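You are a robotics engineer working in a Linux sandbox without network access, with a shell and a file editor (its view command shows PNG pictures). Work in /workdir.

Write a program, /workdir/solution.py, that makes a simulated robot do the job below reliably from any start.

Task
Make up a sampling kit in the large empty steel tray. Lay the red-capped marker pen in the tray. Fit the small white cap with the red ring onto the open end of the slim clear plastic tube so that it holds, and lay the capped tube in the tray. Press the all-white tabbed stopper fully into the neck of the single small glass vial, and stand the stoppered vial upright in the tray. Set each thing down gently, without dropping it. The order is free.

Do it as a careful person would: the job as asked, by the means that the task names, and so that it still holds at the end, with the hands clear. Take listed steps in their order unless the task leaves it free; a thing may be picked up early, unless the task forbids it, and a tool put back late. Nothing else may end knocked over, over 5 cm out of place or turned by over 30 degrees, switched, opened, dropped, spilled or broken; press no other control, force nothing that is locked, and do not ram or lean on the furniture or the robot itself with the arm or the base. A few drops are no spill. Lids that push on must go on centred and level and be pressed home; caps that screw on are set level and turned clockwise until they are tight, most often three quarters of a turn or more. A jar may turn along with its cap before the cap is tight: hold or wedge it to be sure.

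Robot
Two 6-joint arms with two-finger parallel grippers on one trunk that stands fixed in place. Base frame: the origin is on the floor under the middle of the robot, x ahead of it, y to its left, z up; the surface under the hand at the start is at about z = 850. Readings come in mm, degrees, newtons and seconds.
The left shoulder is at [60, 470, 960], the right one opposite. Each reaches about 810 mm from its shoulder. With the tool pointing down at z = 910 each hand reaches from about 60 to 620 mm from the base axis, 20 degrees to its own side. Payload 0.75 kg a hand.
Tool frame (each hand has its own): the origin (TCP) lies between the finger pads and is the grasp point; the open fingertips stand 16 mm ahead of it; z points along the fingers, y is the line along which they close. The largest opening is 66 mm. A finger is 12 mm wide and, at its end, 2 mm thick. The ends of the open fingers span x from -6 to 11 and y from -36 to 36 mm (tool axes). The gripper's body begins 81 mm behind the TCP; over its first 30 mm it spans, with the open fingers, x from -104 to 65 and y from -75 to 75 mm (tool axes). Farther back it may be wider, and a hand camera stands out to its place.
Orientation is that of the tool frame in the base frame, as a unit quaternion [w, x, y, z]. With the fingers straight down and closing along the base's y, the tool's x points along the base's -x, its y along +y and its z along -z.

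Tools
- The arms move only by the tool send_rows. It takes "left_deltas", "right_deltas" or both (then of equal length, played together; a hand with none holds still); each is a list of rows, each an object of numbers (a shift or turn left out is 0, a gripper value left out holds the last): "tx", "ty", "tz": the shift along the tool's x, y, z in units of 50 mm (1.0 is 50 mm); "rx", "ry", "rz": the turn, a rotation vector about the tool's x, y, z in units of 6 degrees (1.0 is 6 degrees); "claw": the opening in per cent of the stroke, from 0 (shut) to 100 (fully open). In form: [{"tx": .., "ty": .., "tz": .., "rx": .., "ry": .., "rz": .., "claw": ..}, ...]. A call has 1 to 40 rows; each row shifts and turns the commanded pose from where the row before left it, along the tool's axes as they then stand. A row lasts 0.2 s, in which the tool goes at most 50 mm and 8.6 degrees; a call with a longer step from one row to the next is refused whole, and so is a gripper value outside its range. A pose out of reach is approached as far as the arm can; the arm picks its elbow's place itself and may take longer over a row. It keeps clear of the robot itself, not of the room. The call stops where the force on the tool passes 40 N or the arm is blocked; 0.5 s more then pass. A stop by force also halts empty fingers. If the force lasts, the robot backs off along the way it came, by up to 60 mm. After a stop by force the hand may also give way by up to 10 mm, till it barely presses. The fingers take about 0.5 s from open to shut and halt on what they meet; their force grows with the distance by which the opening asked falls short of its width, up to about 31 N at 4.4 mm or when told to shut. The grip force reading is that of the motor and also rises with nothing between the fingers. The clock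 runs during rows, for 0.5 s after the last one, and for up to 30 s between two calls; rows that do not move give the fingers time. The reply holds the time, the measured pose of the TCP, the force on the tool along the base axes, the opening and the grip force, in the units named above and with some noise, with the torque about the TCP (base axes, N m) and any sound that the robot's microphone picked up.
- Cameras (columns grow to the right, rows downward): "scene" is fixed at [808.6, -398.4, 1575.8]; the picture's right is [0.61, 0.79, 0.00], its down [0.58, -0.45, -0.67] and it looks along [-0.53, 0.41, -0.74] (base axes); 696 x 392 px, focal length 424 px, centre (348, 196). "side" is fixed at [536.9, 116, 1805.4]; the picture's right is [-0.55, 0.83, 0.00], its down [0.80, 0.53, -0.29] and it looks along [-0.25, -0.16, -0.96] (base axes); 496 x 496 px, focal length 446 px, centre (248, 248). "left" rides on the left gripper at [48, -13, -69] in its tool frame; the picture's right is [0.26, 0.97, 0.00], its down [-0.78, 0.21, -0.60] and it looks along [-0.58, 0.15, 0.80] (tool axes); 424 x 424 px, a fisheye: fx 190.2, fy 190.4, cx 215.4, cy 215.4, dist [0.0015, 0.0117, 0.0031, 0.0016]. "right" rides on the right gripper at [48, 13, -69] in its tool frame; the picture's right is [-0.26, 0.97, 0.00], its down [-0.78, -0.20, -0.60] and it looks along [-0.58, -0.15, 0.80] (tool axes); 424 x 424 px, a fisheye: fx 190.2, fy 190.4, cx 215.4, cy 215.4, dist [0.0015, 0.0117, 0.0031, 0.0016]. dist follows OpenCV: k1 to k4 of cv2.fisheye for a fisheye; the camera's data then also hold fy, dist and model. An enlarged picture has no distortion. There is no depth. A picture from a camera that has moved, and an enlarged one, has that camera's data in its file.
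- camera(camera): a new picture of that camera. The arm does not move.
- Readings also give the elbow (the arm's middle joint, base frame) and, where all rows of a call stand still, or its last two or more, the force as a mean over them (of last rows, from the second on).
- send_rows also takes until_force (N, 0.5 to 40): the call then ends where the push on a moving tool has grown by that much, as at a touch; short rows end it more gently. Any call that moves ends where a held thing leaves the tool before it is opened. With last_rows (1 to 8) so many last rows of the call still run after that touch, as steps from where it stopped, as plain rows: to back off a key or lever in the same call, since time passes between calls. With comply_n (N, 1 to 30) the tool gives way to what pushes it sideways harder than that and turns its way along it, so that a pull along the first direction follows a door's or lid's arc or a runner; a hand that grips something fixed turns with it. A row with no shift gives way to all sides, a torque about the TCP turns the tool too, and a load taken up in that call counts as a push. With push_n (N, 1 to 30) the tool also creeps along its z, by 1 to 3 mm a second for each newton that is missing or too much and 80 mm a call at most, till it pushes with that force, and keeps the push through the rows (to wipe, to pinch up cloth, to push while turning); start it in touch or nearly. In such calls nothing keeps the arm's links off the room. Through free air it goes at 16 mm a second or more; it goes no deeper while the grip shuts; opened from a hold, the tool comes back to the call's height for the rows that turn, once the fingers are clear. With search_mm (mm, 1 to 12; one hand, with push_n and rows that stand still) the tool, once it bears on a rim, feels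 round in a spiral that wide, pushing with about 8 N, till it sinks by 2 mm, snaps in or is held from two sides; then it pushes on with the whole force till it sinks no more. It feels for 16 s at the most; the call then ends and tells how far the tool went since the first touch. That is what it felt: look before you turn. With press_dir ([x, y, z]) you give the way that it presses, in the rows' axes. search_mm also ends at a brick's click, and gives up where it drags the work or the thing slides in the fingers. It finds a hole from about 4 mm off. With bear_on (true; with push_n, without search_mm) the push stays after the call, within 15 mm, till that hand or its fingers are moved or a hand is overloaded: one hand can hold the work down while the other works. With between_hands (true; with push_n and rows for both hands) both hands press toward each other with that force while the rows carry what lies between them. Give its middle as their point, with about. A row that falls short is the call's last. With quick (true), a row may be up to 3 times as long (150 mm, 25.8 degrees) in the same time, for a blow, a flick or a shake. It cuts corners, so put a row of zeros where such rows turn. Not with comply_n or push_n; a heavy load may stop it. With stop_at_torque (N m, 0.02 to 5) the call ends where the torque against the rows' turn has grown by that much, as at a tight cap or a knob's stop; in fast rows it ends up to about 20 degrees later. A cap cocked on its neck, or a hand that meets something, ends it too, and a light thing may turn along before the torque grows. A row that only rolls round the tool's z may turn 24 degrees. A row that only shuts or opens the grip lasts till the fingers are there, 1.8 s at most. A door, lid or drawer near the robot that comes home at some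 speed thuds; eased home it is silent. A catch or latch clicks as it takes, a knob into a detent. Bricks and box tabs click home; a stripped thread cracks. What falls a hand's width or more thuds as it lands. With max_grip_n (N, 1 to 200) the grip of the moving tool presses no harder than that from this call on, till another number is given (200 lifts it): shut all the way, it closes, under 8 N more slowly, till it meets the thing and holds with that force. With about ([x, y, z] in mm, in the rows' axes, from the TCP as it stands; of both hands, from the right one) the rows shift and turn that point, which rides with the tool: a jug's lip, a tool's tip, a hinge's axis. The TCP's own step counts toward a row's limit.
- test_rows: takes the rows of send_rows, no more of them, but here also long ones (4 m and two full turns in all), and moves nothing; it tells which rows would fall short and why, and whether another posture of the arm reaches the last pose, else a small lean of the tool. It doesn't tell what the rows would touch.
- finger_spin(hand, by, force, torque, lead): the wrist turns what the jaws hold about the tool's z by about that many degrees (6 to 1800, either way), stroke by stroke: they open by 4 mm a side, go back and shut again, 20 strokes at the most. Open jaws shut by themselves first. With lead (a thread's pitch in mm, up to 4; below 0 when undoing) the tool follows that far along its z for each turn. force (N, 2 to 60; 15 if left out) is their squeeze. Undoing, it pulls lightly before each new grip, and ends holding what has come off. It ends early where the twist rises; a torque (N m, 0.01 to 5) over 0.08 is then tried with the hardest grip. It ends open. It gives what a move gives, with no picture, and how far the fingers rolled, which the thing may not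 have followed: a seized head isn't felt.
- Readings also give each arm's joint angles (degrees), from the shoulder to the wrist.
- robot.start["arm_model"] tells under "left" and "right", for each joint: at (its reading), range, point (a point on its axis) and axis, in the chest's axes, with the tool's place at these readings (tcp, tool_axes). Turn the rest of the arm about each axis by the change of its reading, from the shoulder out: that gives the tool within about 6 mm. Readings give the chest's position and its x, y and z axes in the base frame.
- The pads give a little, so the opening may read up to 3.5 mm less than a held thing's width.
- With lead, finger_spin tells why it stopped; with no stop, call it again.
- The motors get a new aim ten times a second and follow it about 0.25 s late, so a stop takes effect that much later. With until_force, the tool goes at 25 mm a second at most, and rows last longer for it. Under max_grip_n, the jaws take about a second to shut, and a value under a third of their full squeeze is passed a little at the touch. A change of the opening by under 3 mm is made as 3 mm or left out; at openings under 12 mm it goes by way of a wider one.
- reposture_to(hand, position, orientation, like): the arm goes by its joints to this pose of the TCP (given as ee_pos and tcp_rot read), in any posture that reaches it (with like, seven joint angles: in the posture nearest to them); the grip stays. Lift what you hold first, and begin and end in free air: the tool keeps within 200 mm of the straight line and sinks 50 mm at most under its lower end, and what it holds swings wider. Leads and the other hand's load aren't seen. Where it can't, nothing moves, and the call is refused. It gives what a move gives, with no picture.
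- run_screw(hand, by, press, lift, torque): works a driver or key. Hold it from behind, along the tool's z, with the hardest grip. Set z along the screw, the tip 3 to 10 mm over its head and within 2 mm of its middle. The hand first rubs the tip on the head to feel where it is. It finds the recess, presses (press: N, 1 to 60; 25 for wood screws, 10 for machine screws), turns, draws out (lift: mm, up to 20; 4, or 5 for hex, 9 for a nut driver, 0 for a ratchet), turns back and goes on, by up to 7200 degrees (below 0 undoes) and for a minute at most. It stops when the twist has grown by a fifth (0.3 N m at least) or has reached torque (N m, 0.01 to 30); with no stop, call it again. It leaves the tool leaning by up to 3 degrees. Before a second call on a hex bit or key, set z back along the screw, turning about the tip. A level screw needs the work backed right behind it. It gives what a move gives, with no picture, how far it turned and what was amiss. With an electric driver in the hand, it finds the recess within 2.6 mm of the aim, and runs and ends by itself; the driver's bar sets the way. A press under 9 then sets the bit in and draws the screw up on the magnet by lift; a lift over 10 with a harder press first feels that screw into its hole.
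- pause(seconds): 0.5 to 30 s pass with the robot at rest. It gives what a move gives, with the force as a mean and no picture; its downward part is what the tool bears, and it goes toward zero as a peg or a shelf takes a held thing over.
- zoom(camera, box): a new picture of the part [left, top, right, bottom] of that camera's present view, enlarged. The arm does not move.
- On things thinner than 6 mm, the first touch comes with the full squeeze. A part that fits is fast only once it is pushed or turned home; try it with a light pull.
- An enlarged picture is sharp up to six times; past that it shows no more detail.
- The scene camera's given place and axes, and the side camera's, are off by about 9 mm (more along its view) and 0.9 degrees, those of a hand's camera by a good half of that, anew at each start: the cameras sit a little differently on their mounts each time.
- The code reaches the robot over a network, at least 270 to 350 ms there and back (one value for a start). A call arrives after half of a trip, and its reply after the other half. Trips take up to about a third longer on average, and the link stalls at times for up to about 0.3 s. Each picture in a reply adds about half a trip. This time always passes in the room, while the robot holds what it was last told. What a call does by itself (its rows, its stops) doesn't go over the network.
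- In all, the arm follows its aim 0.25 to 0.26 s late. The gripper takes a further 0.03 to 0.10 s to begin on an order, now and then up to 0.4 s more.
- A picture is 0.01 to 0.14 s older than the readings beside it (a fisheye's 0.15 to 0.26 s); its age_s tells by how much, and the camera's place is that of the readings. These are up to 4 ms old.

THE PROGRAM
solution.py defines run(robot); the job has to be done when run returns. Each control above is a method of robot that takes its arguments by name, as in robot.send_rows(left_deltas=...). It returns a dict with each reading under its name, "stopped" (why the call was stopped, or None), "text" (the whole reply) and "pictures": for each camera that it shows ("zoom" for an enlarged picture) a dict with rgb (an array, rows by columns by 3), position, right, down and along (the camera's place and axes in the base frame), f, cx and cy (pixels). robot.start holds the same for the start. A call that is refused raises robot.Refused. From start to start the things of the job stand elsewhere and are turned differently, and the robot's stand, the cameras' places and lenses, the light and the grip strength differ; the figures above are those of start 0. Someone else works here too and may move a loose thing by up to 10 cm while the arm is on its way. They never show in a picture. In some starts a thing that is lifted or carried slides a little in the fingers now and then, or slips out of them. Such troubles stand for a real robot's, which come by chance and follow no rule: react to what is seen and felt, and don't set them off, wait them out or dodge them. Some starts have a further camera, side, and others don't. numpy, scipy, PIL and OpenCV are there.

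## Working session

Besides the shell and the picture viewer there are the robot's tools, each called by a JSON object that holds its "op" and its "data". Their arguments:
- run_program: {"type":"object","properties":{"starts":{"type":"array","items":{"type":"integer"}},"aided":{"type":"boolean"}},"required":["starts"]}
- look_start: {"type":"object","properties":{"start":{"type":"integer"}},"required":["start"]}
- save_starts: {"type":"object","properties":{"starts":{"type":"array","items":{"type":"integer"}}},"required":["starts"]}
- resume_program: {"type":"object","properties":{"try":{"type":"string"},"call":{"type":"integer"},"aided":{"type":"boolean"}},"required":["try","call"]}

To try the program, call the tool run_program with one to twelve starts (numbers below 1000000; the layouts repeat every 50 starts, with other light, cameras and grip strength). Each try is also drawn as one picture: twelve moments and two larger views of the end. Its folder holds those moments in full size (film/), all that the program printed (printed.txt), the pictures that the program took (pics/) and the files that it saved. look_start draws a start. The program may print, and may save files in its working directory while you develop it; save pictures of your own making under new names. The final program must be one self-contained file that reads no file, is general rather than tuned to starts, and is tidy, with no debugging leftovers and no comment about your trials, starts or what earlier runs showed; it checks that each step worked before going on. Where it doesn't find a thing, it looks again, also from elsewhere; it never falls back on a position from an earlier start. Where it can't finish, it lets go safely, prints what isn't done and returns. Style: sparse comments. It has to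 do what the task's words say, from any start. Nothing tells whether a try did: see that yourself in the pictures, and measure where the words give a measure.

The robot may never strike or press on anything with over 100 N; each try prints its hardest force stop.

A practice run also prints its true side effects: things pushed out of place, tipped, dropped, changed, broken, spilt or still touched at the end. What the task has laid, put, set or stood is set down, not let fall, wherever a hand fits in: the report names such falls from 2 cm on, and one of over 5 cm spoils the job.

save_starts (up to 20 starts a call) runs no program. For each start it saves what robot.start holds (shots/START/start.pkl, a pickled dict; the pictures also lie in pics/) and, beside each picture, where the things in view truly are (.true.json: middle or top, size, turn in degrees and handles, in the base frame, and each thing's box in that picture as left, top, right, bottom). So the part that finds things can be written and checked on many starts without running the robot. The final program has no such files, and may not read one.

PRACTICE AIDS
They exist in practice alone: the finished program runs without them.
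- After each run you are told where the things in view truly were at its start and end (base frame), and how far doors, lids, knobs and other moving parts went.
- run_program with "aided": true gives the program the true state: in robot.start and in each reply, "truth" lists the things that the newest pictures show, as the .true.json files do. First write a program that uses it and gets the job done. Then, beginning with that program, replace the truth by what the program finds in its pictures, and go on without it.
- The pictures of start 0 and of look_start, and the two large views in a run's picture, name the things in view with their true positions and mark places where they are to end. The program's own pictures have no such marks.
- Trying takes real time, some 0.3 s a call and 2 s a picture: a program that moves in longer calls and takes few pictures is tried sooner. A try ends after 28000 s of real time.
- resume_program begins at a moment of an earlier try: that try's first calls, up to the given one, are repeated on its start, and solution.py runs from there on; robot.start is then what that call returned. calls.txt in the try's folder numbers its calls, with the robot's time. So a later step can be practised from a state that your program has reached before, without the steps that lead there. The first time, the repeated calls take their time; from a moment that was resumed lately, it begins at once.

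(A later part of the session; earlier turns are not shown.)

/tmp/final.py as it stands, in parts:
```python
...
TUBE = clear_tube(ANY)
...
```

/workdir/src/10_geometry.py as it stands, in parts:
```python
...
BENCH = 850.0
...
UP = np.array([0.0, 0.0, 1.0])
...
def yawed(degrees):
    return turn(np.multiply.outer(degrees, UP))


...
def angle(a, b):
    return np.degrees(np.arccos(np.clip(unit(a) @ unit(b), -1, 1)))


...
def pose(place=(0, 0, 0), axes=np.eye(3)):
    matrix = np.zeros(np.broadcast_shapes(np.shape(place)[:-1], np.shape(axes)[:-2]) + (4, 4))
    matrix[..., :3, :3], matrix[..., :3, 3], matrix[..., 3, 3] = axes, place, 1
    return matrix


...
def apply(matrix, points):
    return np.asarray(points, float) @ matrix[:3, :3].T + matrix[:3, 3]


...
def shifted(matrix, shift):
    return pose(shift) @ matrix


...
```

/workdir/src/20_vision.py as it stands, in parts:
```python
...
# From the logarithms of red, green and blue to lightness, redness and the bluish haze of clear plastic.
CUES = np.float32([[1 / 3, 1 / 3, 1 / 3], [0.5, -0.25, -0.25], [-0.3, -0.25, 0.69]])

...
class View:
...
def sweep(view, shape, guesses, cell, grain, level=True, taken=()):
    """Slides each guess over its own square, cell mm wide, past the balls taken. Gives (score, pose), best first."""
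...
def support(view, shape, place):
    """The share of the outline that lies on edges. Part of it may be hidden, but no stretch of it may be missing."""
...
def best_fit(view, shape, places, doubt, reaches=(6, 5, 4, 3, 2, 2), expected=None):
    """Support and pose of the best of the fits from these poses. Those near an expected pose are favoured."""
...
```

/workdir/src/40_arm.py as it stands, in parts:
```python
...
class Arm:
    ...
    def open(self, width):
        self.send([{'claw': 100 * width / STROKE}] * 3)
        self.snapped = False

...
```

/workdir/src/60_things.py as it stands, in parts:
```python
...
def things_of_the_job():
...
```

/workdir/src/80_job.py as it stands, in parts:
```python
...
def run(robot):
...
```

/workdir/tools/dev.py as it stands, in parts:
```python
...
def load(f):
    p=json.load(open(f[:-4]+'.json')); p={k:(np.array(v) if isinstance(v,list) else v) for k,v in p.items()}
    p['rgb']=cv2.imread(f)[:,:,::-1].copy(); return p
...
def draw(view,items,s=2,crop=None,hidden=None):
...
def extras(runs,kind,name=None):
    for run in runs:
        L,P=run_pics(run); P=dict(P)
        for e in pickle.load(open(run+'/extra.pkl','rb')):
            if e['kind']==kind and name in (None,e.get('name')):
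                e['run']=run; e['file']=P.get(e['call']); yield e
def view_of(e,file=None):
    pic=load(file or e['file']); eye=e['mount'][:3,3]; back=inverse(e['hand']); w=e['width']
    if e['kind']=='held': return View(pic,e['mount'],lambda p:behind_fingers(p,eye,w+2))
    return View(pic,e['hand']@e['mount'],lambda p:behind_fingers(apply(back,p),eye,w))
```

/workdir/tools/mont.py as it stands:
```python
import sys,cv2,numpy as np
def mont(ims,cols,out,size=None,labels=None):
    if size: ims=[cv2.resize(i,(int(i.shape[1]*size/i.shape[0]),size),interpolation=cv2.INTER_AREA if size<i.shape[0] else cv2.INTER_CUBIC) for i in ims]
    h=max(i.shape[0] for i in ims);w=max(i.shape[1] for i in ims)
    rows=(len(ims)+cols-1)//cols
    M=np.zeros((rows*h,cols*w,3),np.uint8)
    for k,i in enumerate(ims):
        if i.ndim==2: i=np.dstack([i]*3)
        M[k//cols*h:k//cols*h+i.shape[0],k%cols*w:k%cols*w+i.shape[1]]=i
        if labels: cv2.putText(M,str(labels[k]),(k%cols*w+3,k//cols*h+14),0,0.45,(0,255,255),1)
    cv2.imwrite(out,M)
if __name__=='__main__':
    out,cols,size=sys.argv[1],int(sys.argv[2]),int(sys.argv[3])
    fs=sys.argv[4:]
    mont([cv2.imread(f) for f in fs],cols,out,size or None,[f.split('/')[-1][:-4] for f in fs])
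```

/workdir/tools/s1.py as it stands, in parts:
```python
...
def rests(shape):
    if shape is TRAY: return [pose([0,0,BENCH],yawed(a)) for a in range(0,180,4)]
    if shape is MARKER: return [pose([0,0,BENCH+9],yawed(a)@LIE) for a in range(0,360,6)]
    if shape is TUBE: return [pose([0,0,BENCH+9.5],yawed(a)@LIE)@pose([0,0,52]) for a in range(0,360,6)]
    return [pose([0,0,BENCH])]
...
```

View /workdir/v/fin044.png

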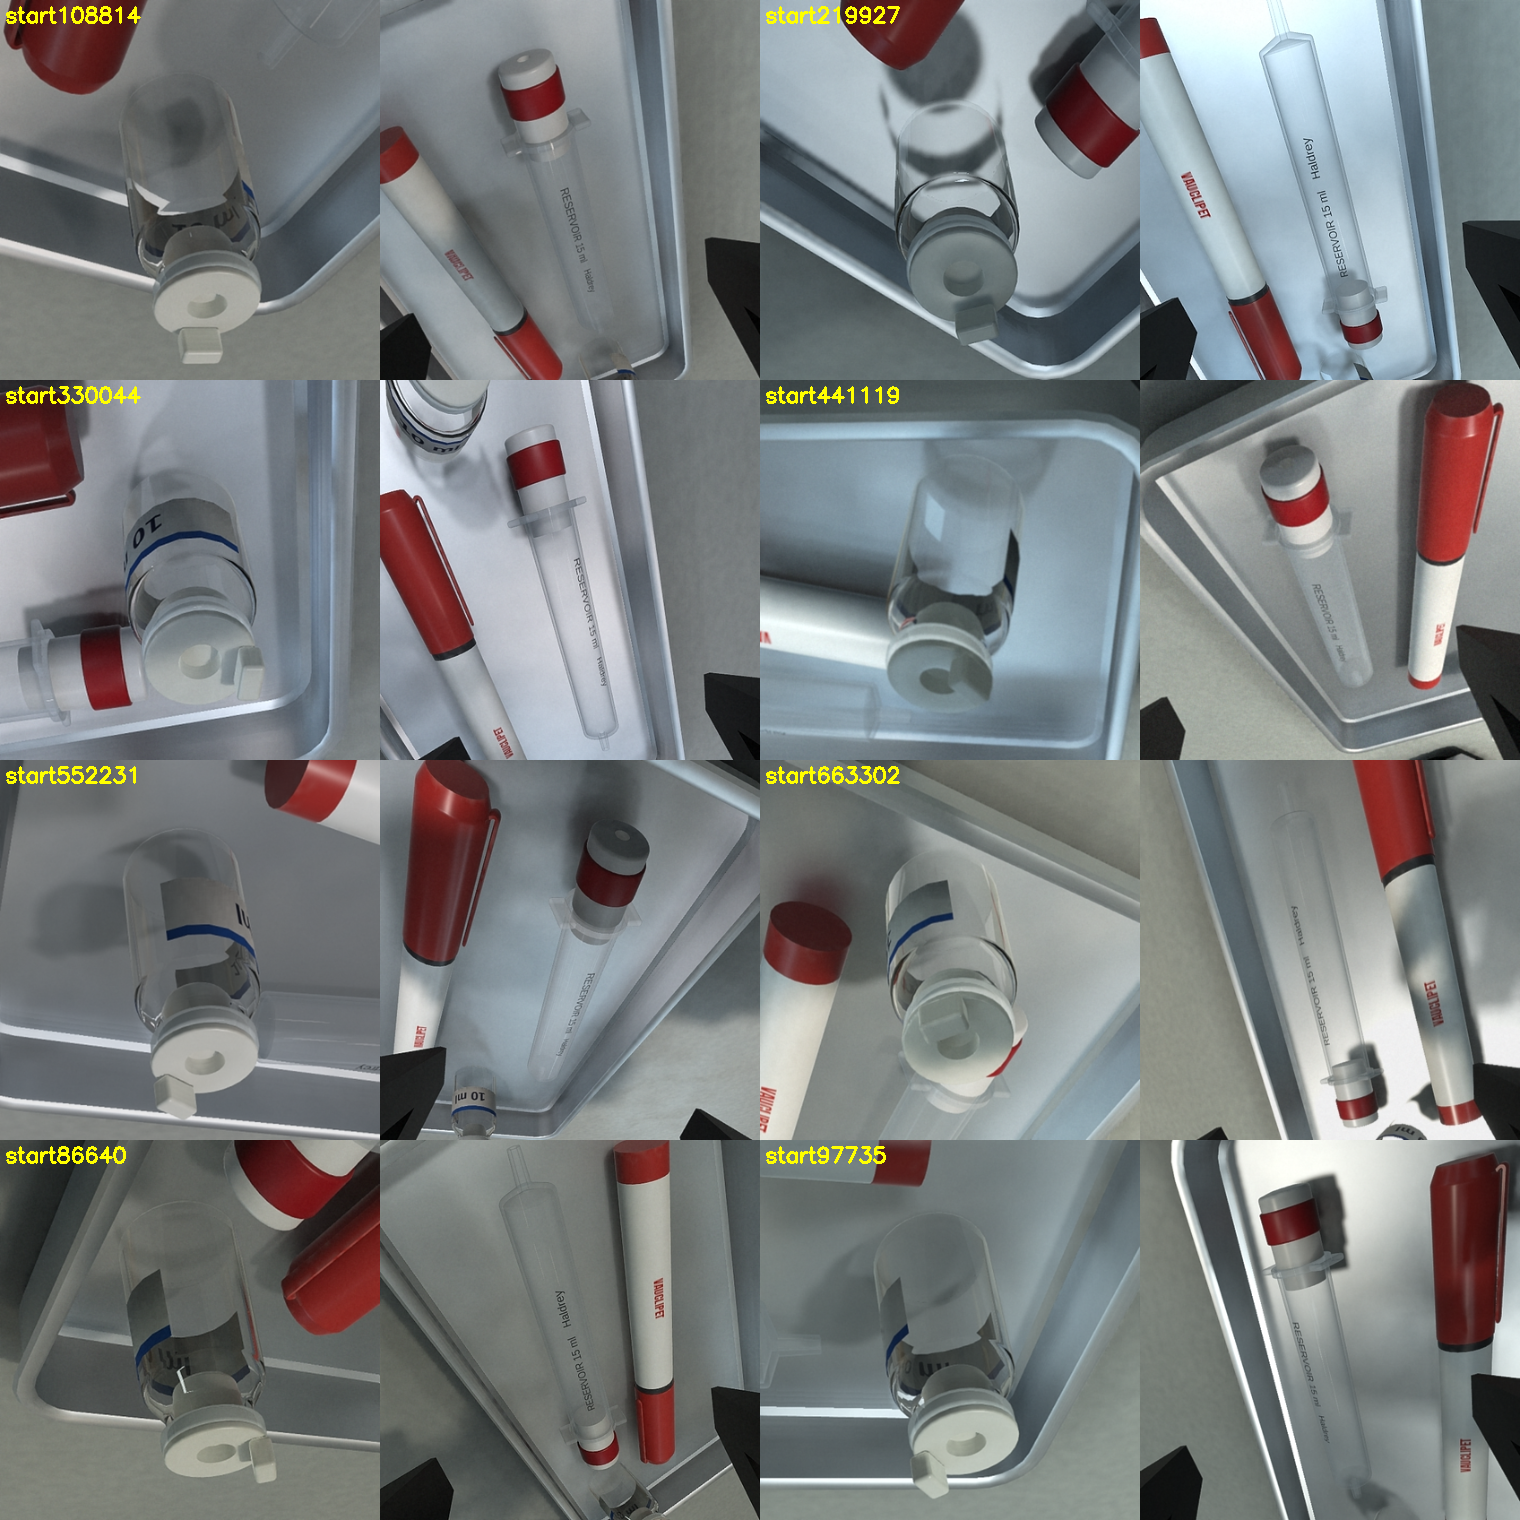

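View /workdir/runs/044_start441119/film.png

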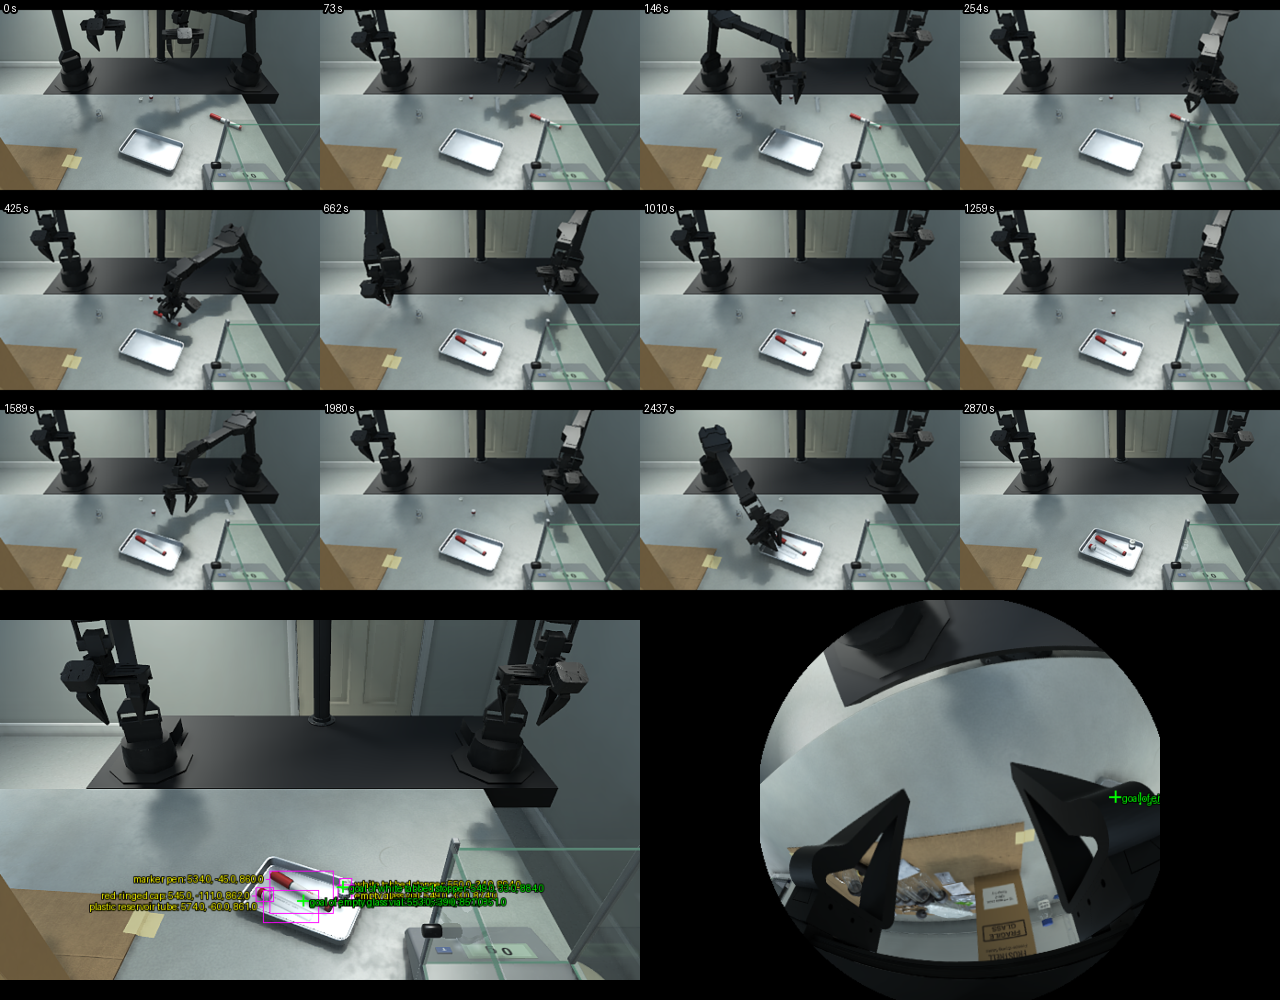

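```bash
cd /workdir; python3 - <<'EOF'
import glob,cv2,numpy as np
fs=sorted(glob.glob('runs/044_start441119/pics/*.png'),key=lambda f:int(f.split('/')[-1].split('_')[0]))
fs=[f for f in fs if not f.split('/')[-1].startswith('000')]
calls=[l.split() for l in open('runs/044_start441119/calls.txt') if 'send_rows' not in l]
fs=fs[-len(calls):]; M={int(c[0]):f for c,f in zip(calls,fs)}
print(len(fs),len(calls))
import pickle; pickle.dump(M,open('/tmp/M.pkl','wb'))
ims=[]
for k in (87,88,186,188,192,196,269,290,312,313,324,325,343,344,396,397,415,416,582,583,586,587,592,594):
    im=cv2.resize(cv2.imread(M[k]),(254,254)); cv2.putText(im,str(k),(3,18),0,0.6,(0,255,255),2); ims.append(im)
cv2.imwrite('v/seq044.png',np.vstack([np.hstack(ims[i:i+6]) for i in range(0,24,6)]))
EOF
sed -n 196,270p runs/044_start441119/calls.txt | awk '{printf "%s:%s ",$1,$2}'
```

```text
269 269
196:590.2 197:595.8 198:597.6 199:599.5 200:601.4 201:603.3 202:605.1 203:607.0 204:608.8 205:610.8 206:612.7 207:614.6 208:616.5 209:618.4 210:620.2 211:622.1 212:624.0 213:625.9 214:627.8 215:629.7 216:631.6 217:633.5 218:635.4 219:637.3 220:639.2 221:641.1 222:643.0 223:644.9 224:646.3 225:647.5 226:648.9 227:651.2 228:659.3 229:661.7 230:663.8 231:665.9 232:667.8 233:669.7 234:671.5 235:673.4 236:675.3 237:677.2 238:679.1 239:681.0 240:682.9 241:684.8 242:686.7 243:688.6 244:690.5 245:692.3 246:694.2 247:696.1 248:698.0 249:699.9 250:701.7 251:703.7 252:705.6 253:707.5 254:709.4 255:711.2 256:713.1 257:715.0 258:717.0 259:718.9 260:720.8 261:722.6 262:724.5 263:725.8 264:727.6 265:730.4 266:732.7 267:735.9 268:741.4 269:741.8 270:745.6 
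```

View /workdir/v/seq044.png

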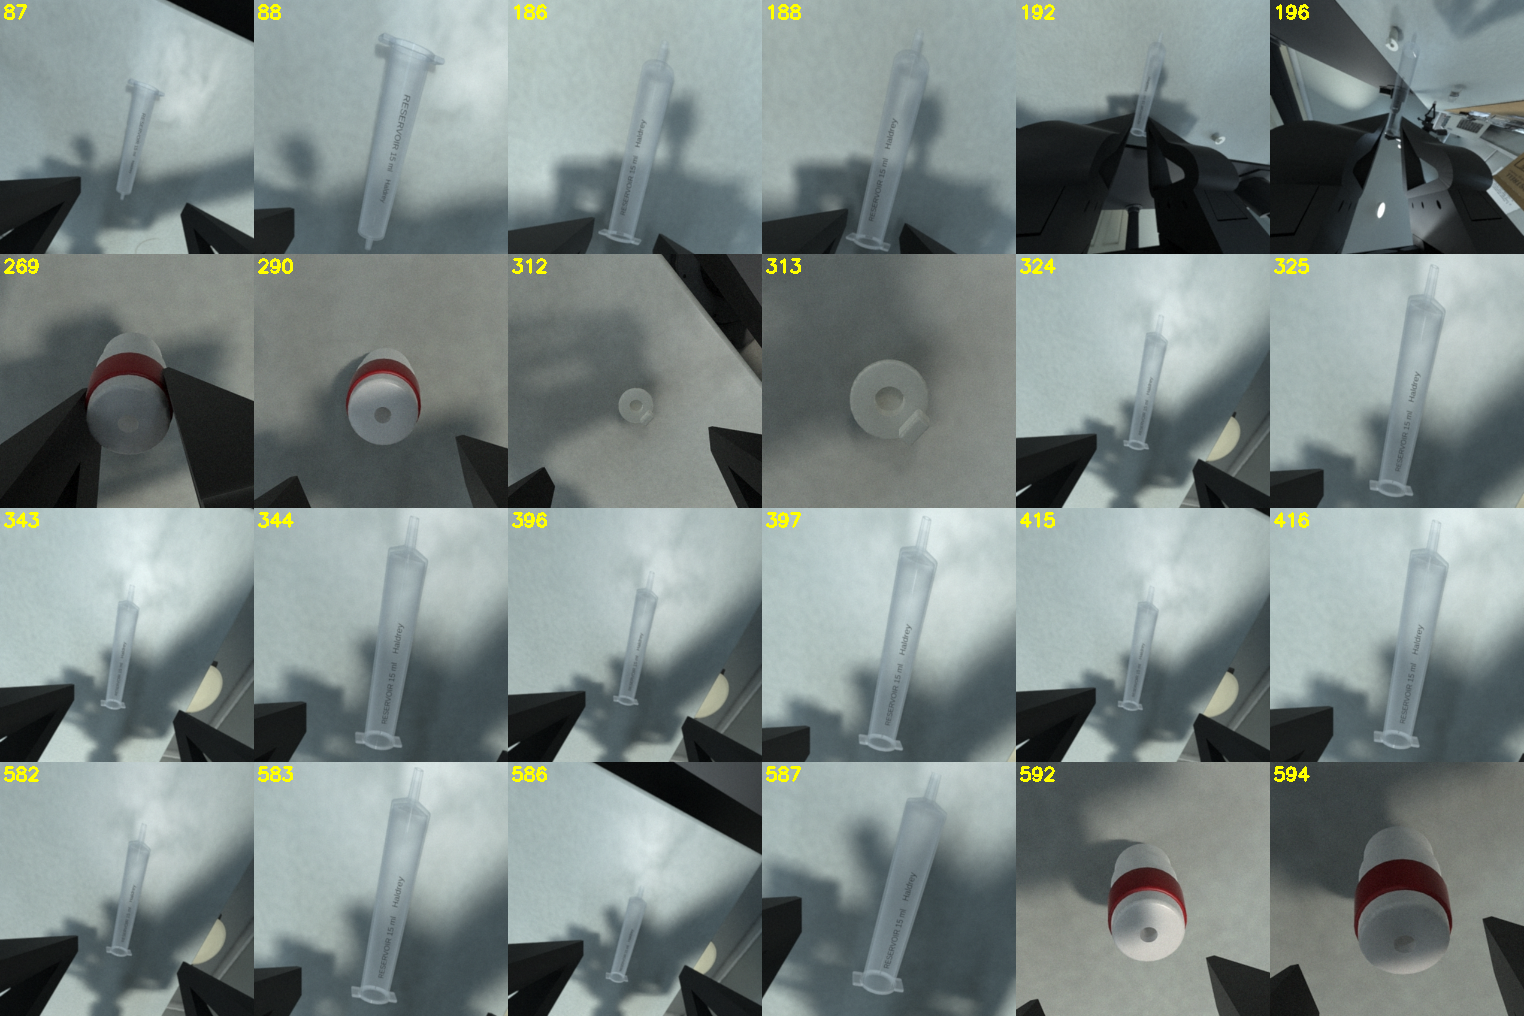

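```bash
cd /workdir/tools; cat > m4.py <<'EOF'
from dev import *
M=pickle.load(open('/tmp/M.pkl','rb')); ims=[]
for k in (88,186,325,344,397,416,583,587):
    v=View(load('../'+M[k])); t=things_of_the_job()[-1]
    ray=v.ray(v.size/2); best=[]
    for dz in (-24,-16,-8,0,8,16):
        mid=v.eye+ray*(BENCH+9.6+dz-v.eye[2])/ray[2]
        G=[shifted(pose(axes=yawed(y))@t.rests[0],[mid[0],mid[1],dz]) for y in range(0,360,3)]
        F=sweep(v,TUBE,G,40,1.2)[:4]
        best.append(best_fit(v,TUBE,[p for _,p in F],[10,10,8,4,4,6]))
    s,p=max(best,key=lambda b:b[0])
    print(k,'any %.2f milky %.2f'%(s,support(v,TUBE.from_afar,p)),apply(p,TUBE.middle).round(),'tilt %.0f'%angle(p[:3,2],UP),'grain',v.grain*1000)
    ims.append(cv2.resize(draw(v,[(TUBE,p)],1),(380,380)))
cv2.imwrite('../v/m4.png',np.vstack([np.hstack(ims[:4]),np.hstack(ims[4:])]))
EOF
python3 m4.py
```

```text
88 any 0.52 milky 0.34 [285.  56. 867.] tilt 91 grain [2.62 2.62 4.37 0.48]
186 any 0.68 milky 0.50 [291.  69. 869.] tilt 86 grain [2.67 2.67 4.4  0.48]
325 any 0.61 milky 0.36 [313. 291. 865.] tilt 90 grain [2.61 2.61 4.37 0.48]
344 any 0.66 milky 0.28 [307. 292. 871.] tilt 85 grain [2.86 2.86 4.52 0.52]
397 any 0.76 milky 0.27 [310. 291. 868.] tilt 86 grain [2.53 2.53 4.32 0.45]
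416 any 0.59 milky 0.28 [308. 292. 868.] tilt 87 grain [2.68 2.68 4.41 0.48]
583 any 0.67 milky 0.26 [308. 292. 870.] tilt 85 grain [2.69 2.69 4.41 0.49]
587 any 0.64 milky 0.41 [309. 292. 870.] tilt 87 grain [3.41 3.41 4.89 0.58]
```

```bash
cd /workdir/tools; cat > m5.py <<'EOF'
from dev import *
from multiprocessing import Pool
def one(run):
    out=[]
    try: E=[e for e in extras([run],'look') if e['args']==('rec',) and e['name'] in('tube','stopper') and e['file'] and e['truth']]
    except Exception as ex: return out
    for e in E:
        sh=globals()[e['shape']]; v=view_of(e); m={'tube':-52,'stopper':10}[e['name']]
        d=np.linalg.norm(apply(e['place'],[0,0,m])-e['truth']['centre'])
        out.append((e['name'],e['shape'],d,support(v,sh,e['place']),support(v,sh.from_afar,e['place']),run[8:],e['call']))
    return out
runs=[r for r in sorted(glob.glob('../runs/0[23]*')) if os.path.exists(r+'/extra.pkl')]
with Pool(2) as P: R=[x for o in P.map(one,runs,1) for x in o]
pickle.dump(R,open('/tmp/R.pkl','wb'))
for sh in('TUBE','STOPPER'):
    T=[r for r in R if r[1]==sh and r[2]<12]; F=[r for r in R if r[1]==sh and r[2]>=12]
    print(sh,'true',len(T),'any',np.percentile([r[3] for r in T],[0,5,25,50]),'cue',np.percentile([r[4] for r in T],[0,5,25,50]))
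    print('  weakest',[(round(r[3],2),round(r[4],2)) for r in sorted(T,key=lambda r:r[4])[:10]])
    print('  false',len(F),[(round(r[3],2),round(r[4],2),int(r[2]),r[5],r[6]) for r in sorted(F,key=lambda r:-r[3]-r[4])[:14]])
EOF
python3 m5.py | sed 's/np.float64//g; s/np.float32//g'
```

```text
TUBE true 70 any [0.58 0.61 0.68 0.7 ] cue [0.36 0.54 0.63 0.65]
  weakest [((0.58), (0.36)), ((0.6), (0.52)), ((0.73), (0.53)), ((0.62), (0.54)), ((0.65), (0.54)), ((0.62), (0.57)), ((0.71), (0.57)), ((0.64), (0.58)), ((0.6), (0.59)), ((0.71), (0.6))]
  false 40 [((0.57), (0.32), 460, '035_start24', 508), ((0.52), (0.37), 284, '036_start24', 83), ((0.5), (0.35), 557, '035_start24', 662), ((0.52), (0.3), 497, '035_start24', 583), ((0.39), (0.39), 538, '035_start24', 81), ((0.48), (0.29), 432, '035_start24', 393), ((0.43), (0.33), 321, '037_start74', 104), ((0.43), (0.33), 321, '037_start74', 88), ((0.46), (0.3), 544, '035_start24', 735), ((0.52), (0.21), 466, '038_start58', 157), ((0.5), (0.2), 520, '035_start24', 89), ((0.38), (0.31), 536, '035_start24', 304), ((0.53), (0.16), 281, '037_start74', 108), ((0.37), (0.3), 482, '033_start20', 81)]
STOPPER true 89 any [0.54 0.62 0.67 0.71] cue [0.52 0.6  0.66 0.7 ]
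  weakest [((0.54), (0.52)), ((0.56), (0.54)), ((0.57), (0.56)), ((0.61), (0.59)), ((0.63), (0.59)), ((0.61), (0.6)), ((0.64), (0.61)), ((0.64), (0.63)), ((0.65), (0.64)), ((0.65), (0.64))]
  false 243 [((0.58), (0.42), 196, '033_start16', 1198), ((0.49), (0.49), 40, '033_start16', 2262), ((0.54), (0.41), 341, '033_start16', 2117), ((0.49), (0.45), 231, '038_start58', 120), ((0.49), (0.38), 183, '033_start16', 1105), ((0.41), (0.41), 187, '033_start16', 1904), ((0.5), (0.31), 491, '033_start16', 1087), ((0.48), (0.31), 201, '033_start16', 1405), ((0.47), (0.32), 308, '033_start16', 904), ((0.41), (0.38), 432, '033_start16', 1038), ((0.4), (0.39), 572, '033_start16', 686), ((0.41), (0.38), 573, '033_start16', 1818), ((0.44), (0.34), 336, '033_start16', 510), ((0.44), (0.34), 508, '033_start16', 1098)]
```

```bash
cd /workdir && cmp solution.py /tmp/final_v2.py && echo "identical to tested build" && wc -l solution.py && python3 -c "import ast;ast.parse(open('solution.py').read());print('parses')" && grep -nE "open\(|pickle|np\.load|imread|truth|\.json|imwrite|savez" solution.py; grep -nE "^(import|from) " solution.py; grep -c "#" solution.py; grep -n "#" solution.py | head -60
```

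```text
identical to tested build
1477 solution.py
parses
691:    def open(self, width):
986:        arm.open(STROKE)
1094:        arm.open(STROKE)
1209:        arm.open(thing.width + GAP)
1215:        arm.open(0)
1223:        arm.open(arm.load.width + GAP)
1393:            arm.open(vial.width + GAP)
1398:            arm.open(11)
2:import cv2
3:import numpy as np
4:from scipy.ndimage import maximum_filter1d
5:from scipy.optimize import least_squares
6:from scipy.spatial.transform import Rotation
13
9:FRONT, BACK = 290, 648  # The bench's edge lies before the one x, other gear stands behind the other.
15:# Geometry: poses are 4 x 4 matrices, in mm and degrees.
76:# Seeing: outlines of known shapes are matched to the edges in a picture.
80:# From the logarithms of red, green and blue to lightness, redness and the bluish haze of clear plastic.
370:# The things of the job. The z axis of each is its long axis; standing things start at their foot.
475:# The arms. The hand's frame has the tool's axes and lies midway between the fingertips.
530:    # How far the true joints (degrees), fingertips (mm) and camera axes (degrees) may be from those read.
711:# Calibration: the fingertips tell where a hand's camera sits, and looks at the tray tell the joints' errors.
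809:# Where the things are, and how they can be held.
814:GLIMPSED, SEEN, FOUND = 0.3, 0.42, 0.5  # The support needed if half hidden, at a known place, and anywhere else.
967:# Finding, taking and setting down.
969:GAP = 13  # By so much the fingers open wider than a thing.
1264:# The job.
```

```bash
cd /workdir && ls && ls -d */04[0-4]_* 2>/dev/null | head -60
```

```text
exp
pics
runs
shots
solution.py
src
start0
tools
v
runs/040_start30
runs/040_start31
runs/040_start32
runs/040_start33
runs/040_start34
runs/040_start35
runs/040_start36
runs/040_start37
runs/041_start38
runs/041_start39
runs/041_start40
runs/041_start41
runs/041_start42
runs/041_start43
runs/041_start44
runs/041_start45
runs/042_start123459
runs/042_start46
runs/042_start47
runs/042_start48
runs/042_start49
runs/042_start500021
runs/042_start777713
runs/042_start900012
runs/043_start1003
runs/043_start20407
runs/043_start31115
runs/043_start42018
runs/043_start53322
runs/043_start64426
runs/043_start75510
runs/043_start900012
runs/044_start108814
runs/044_start219927
runs/044_start330044
runs/044_start441119
runs/044_start552231
runs/044_start663302
runs/044_start86640
runs/044_start97735
```

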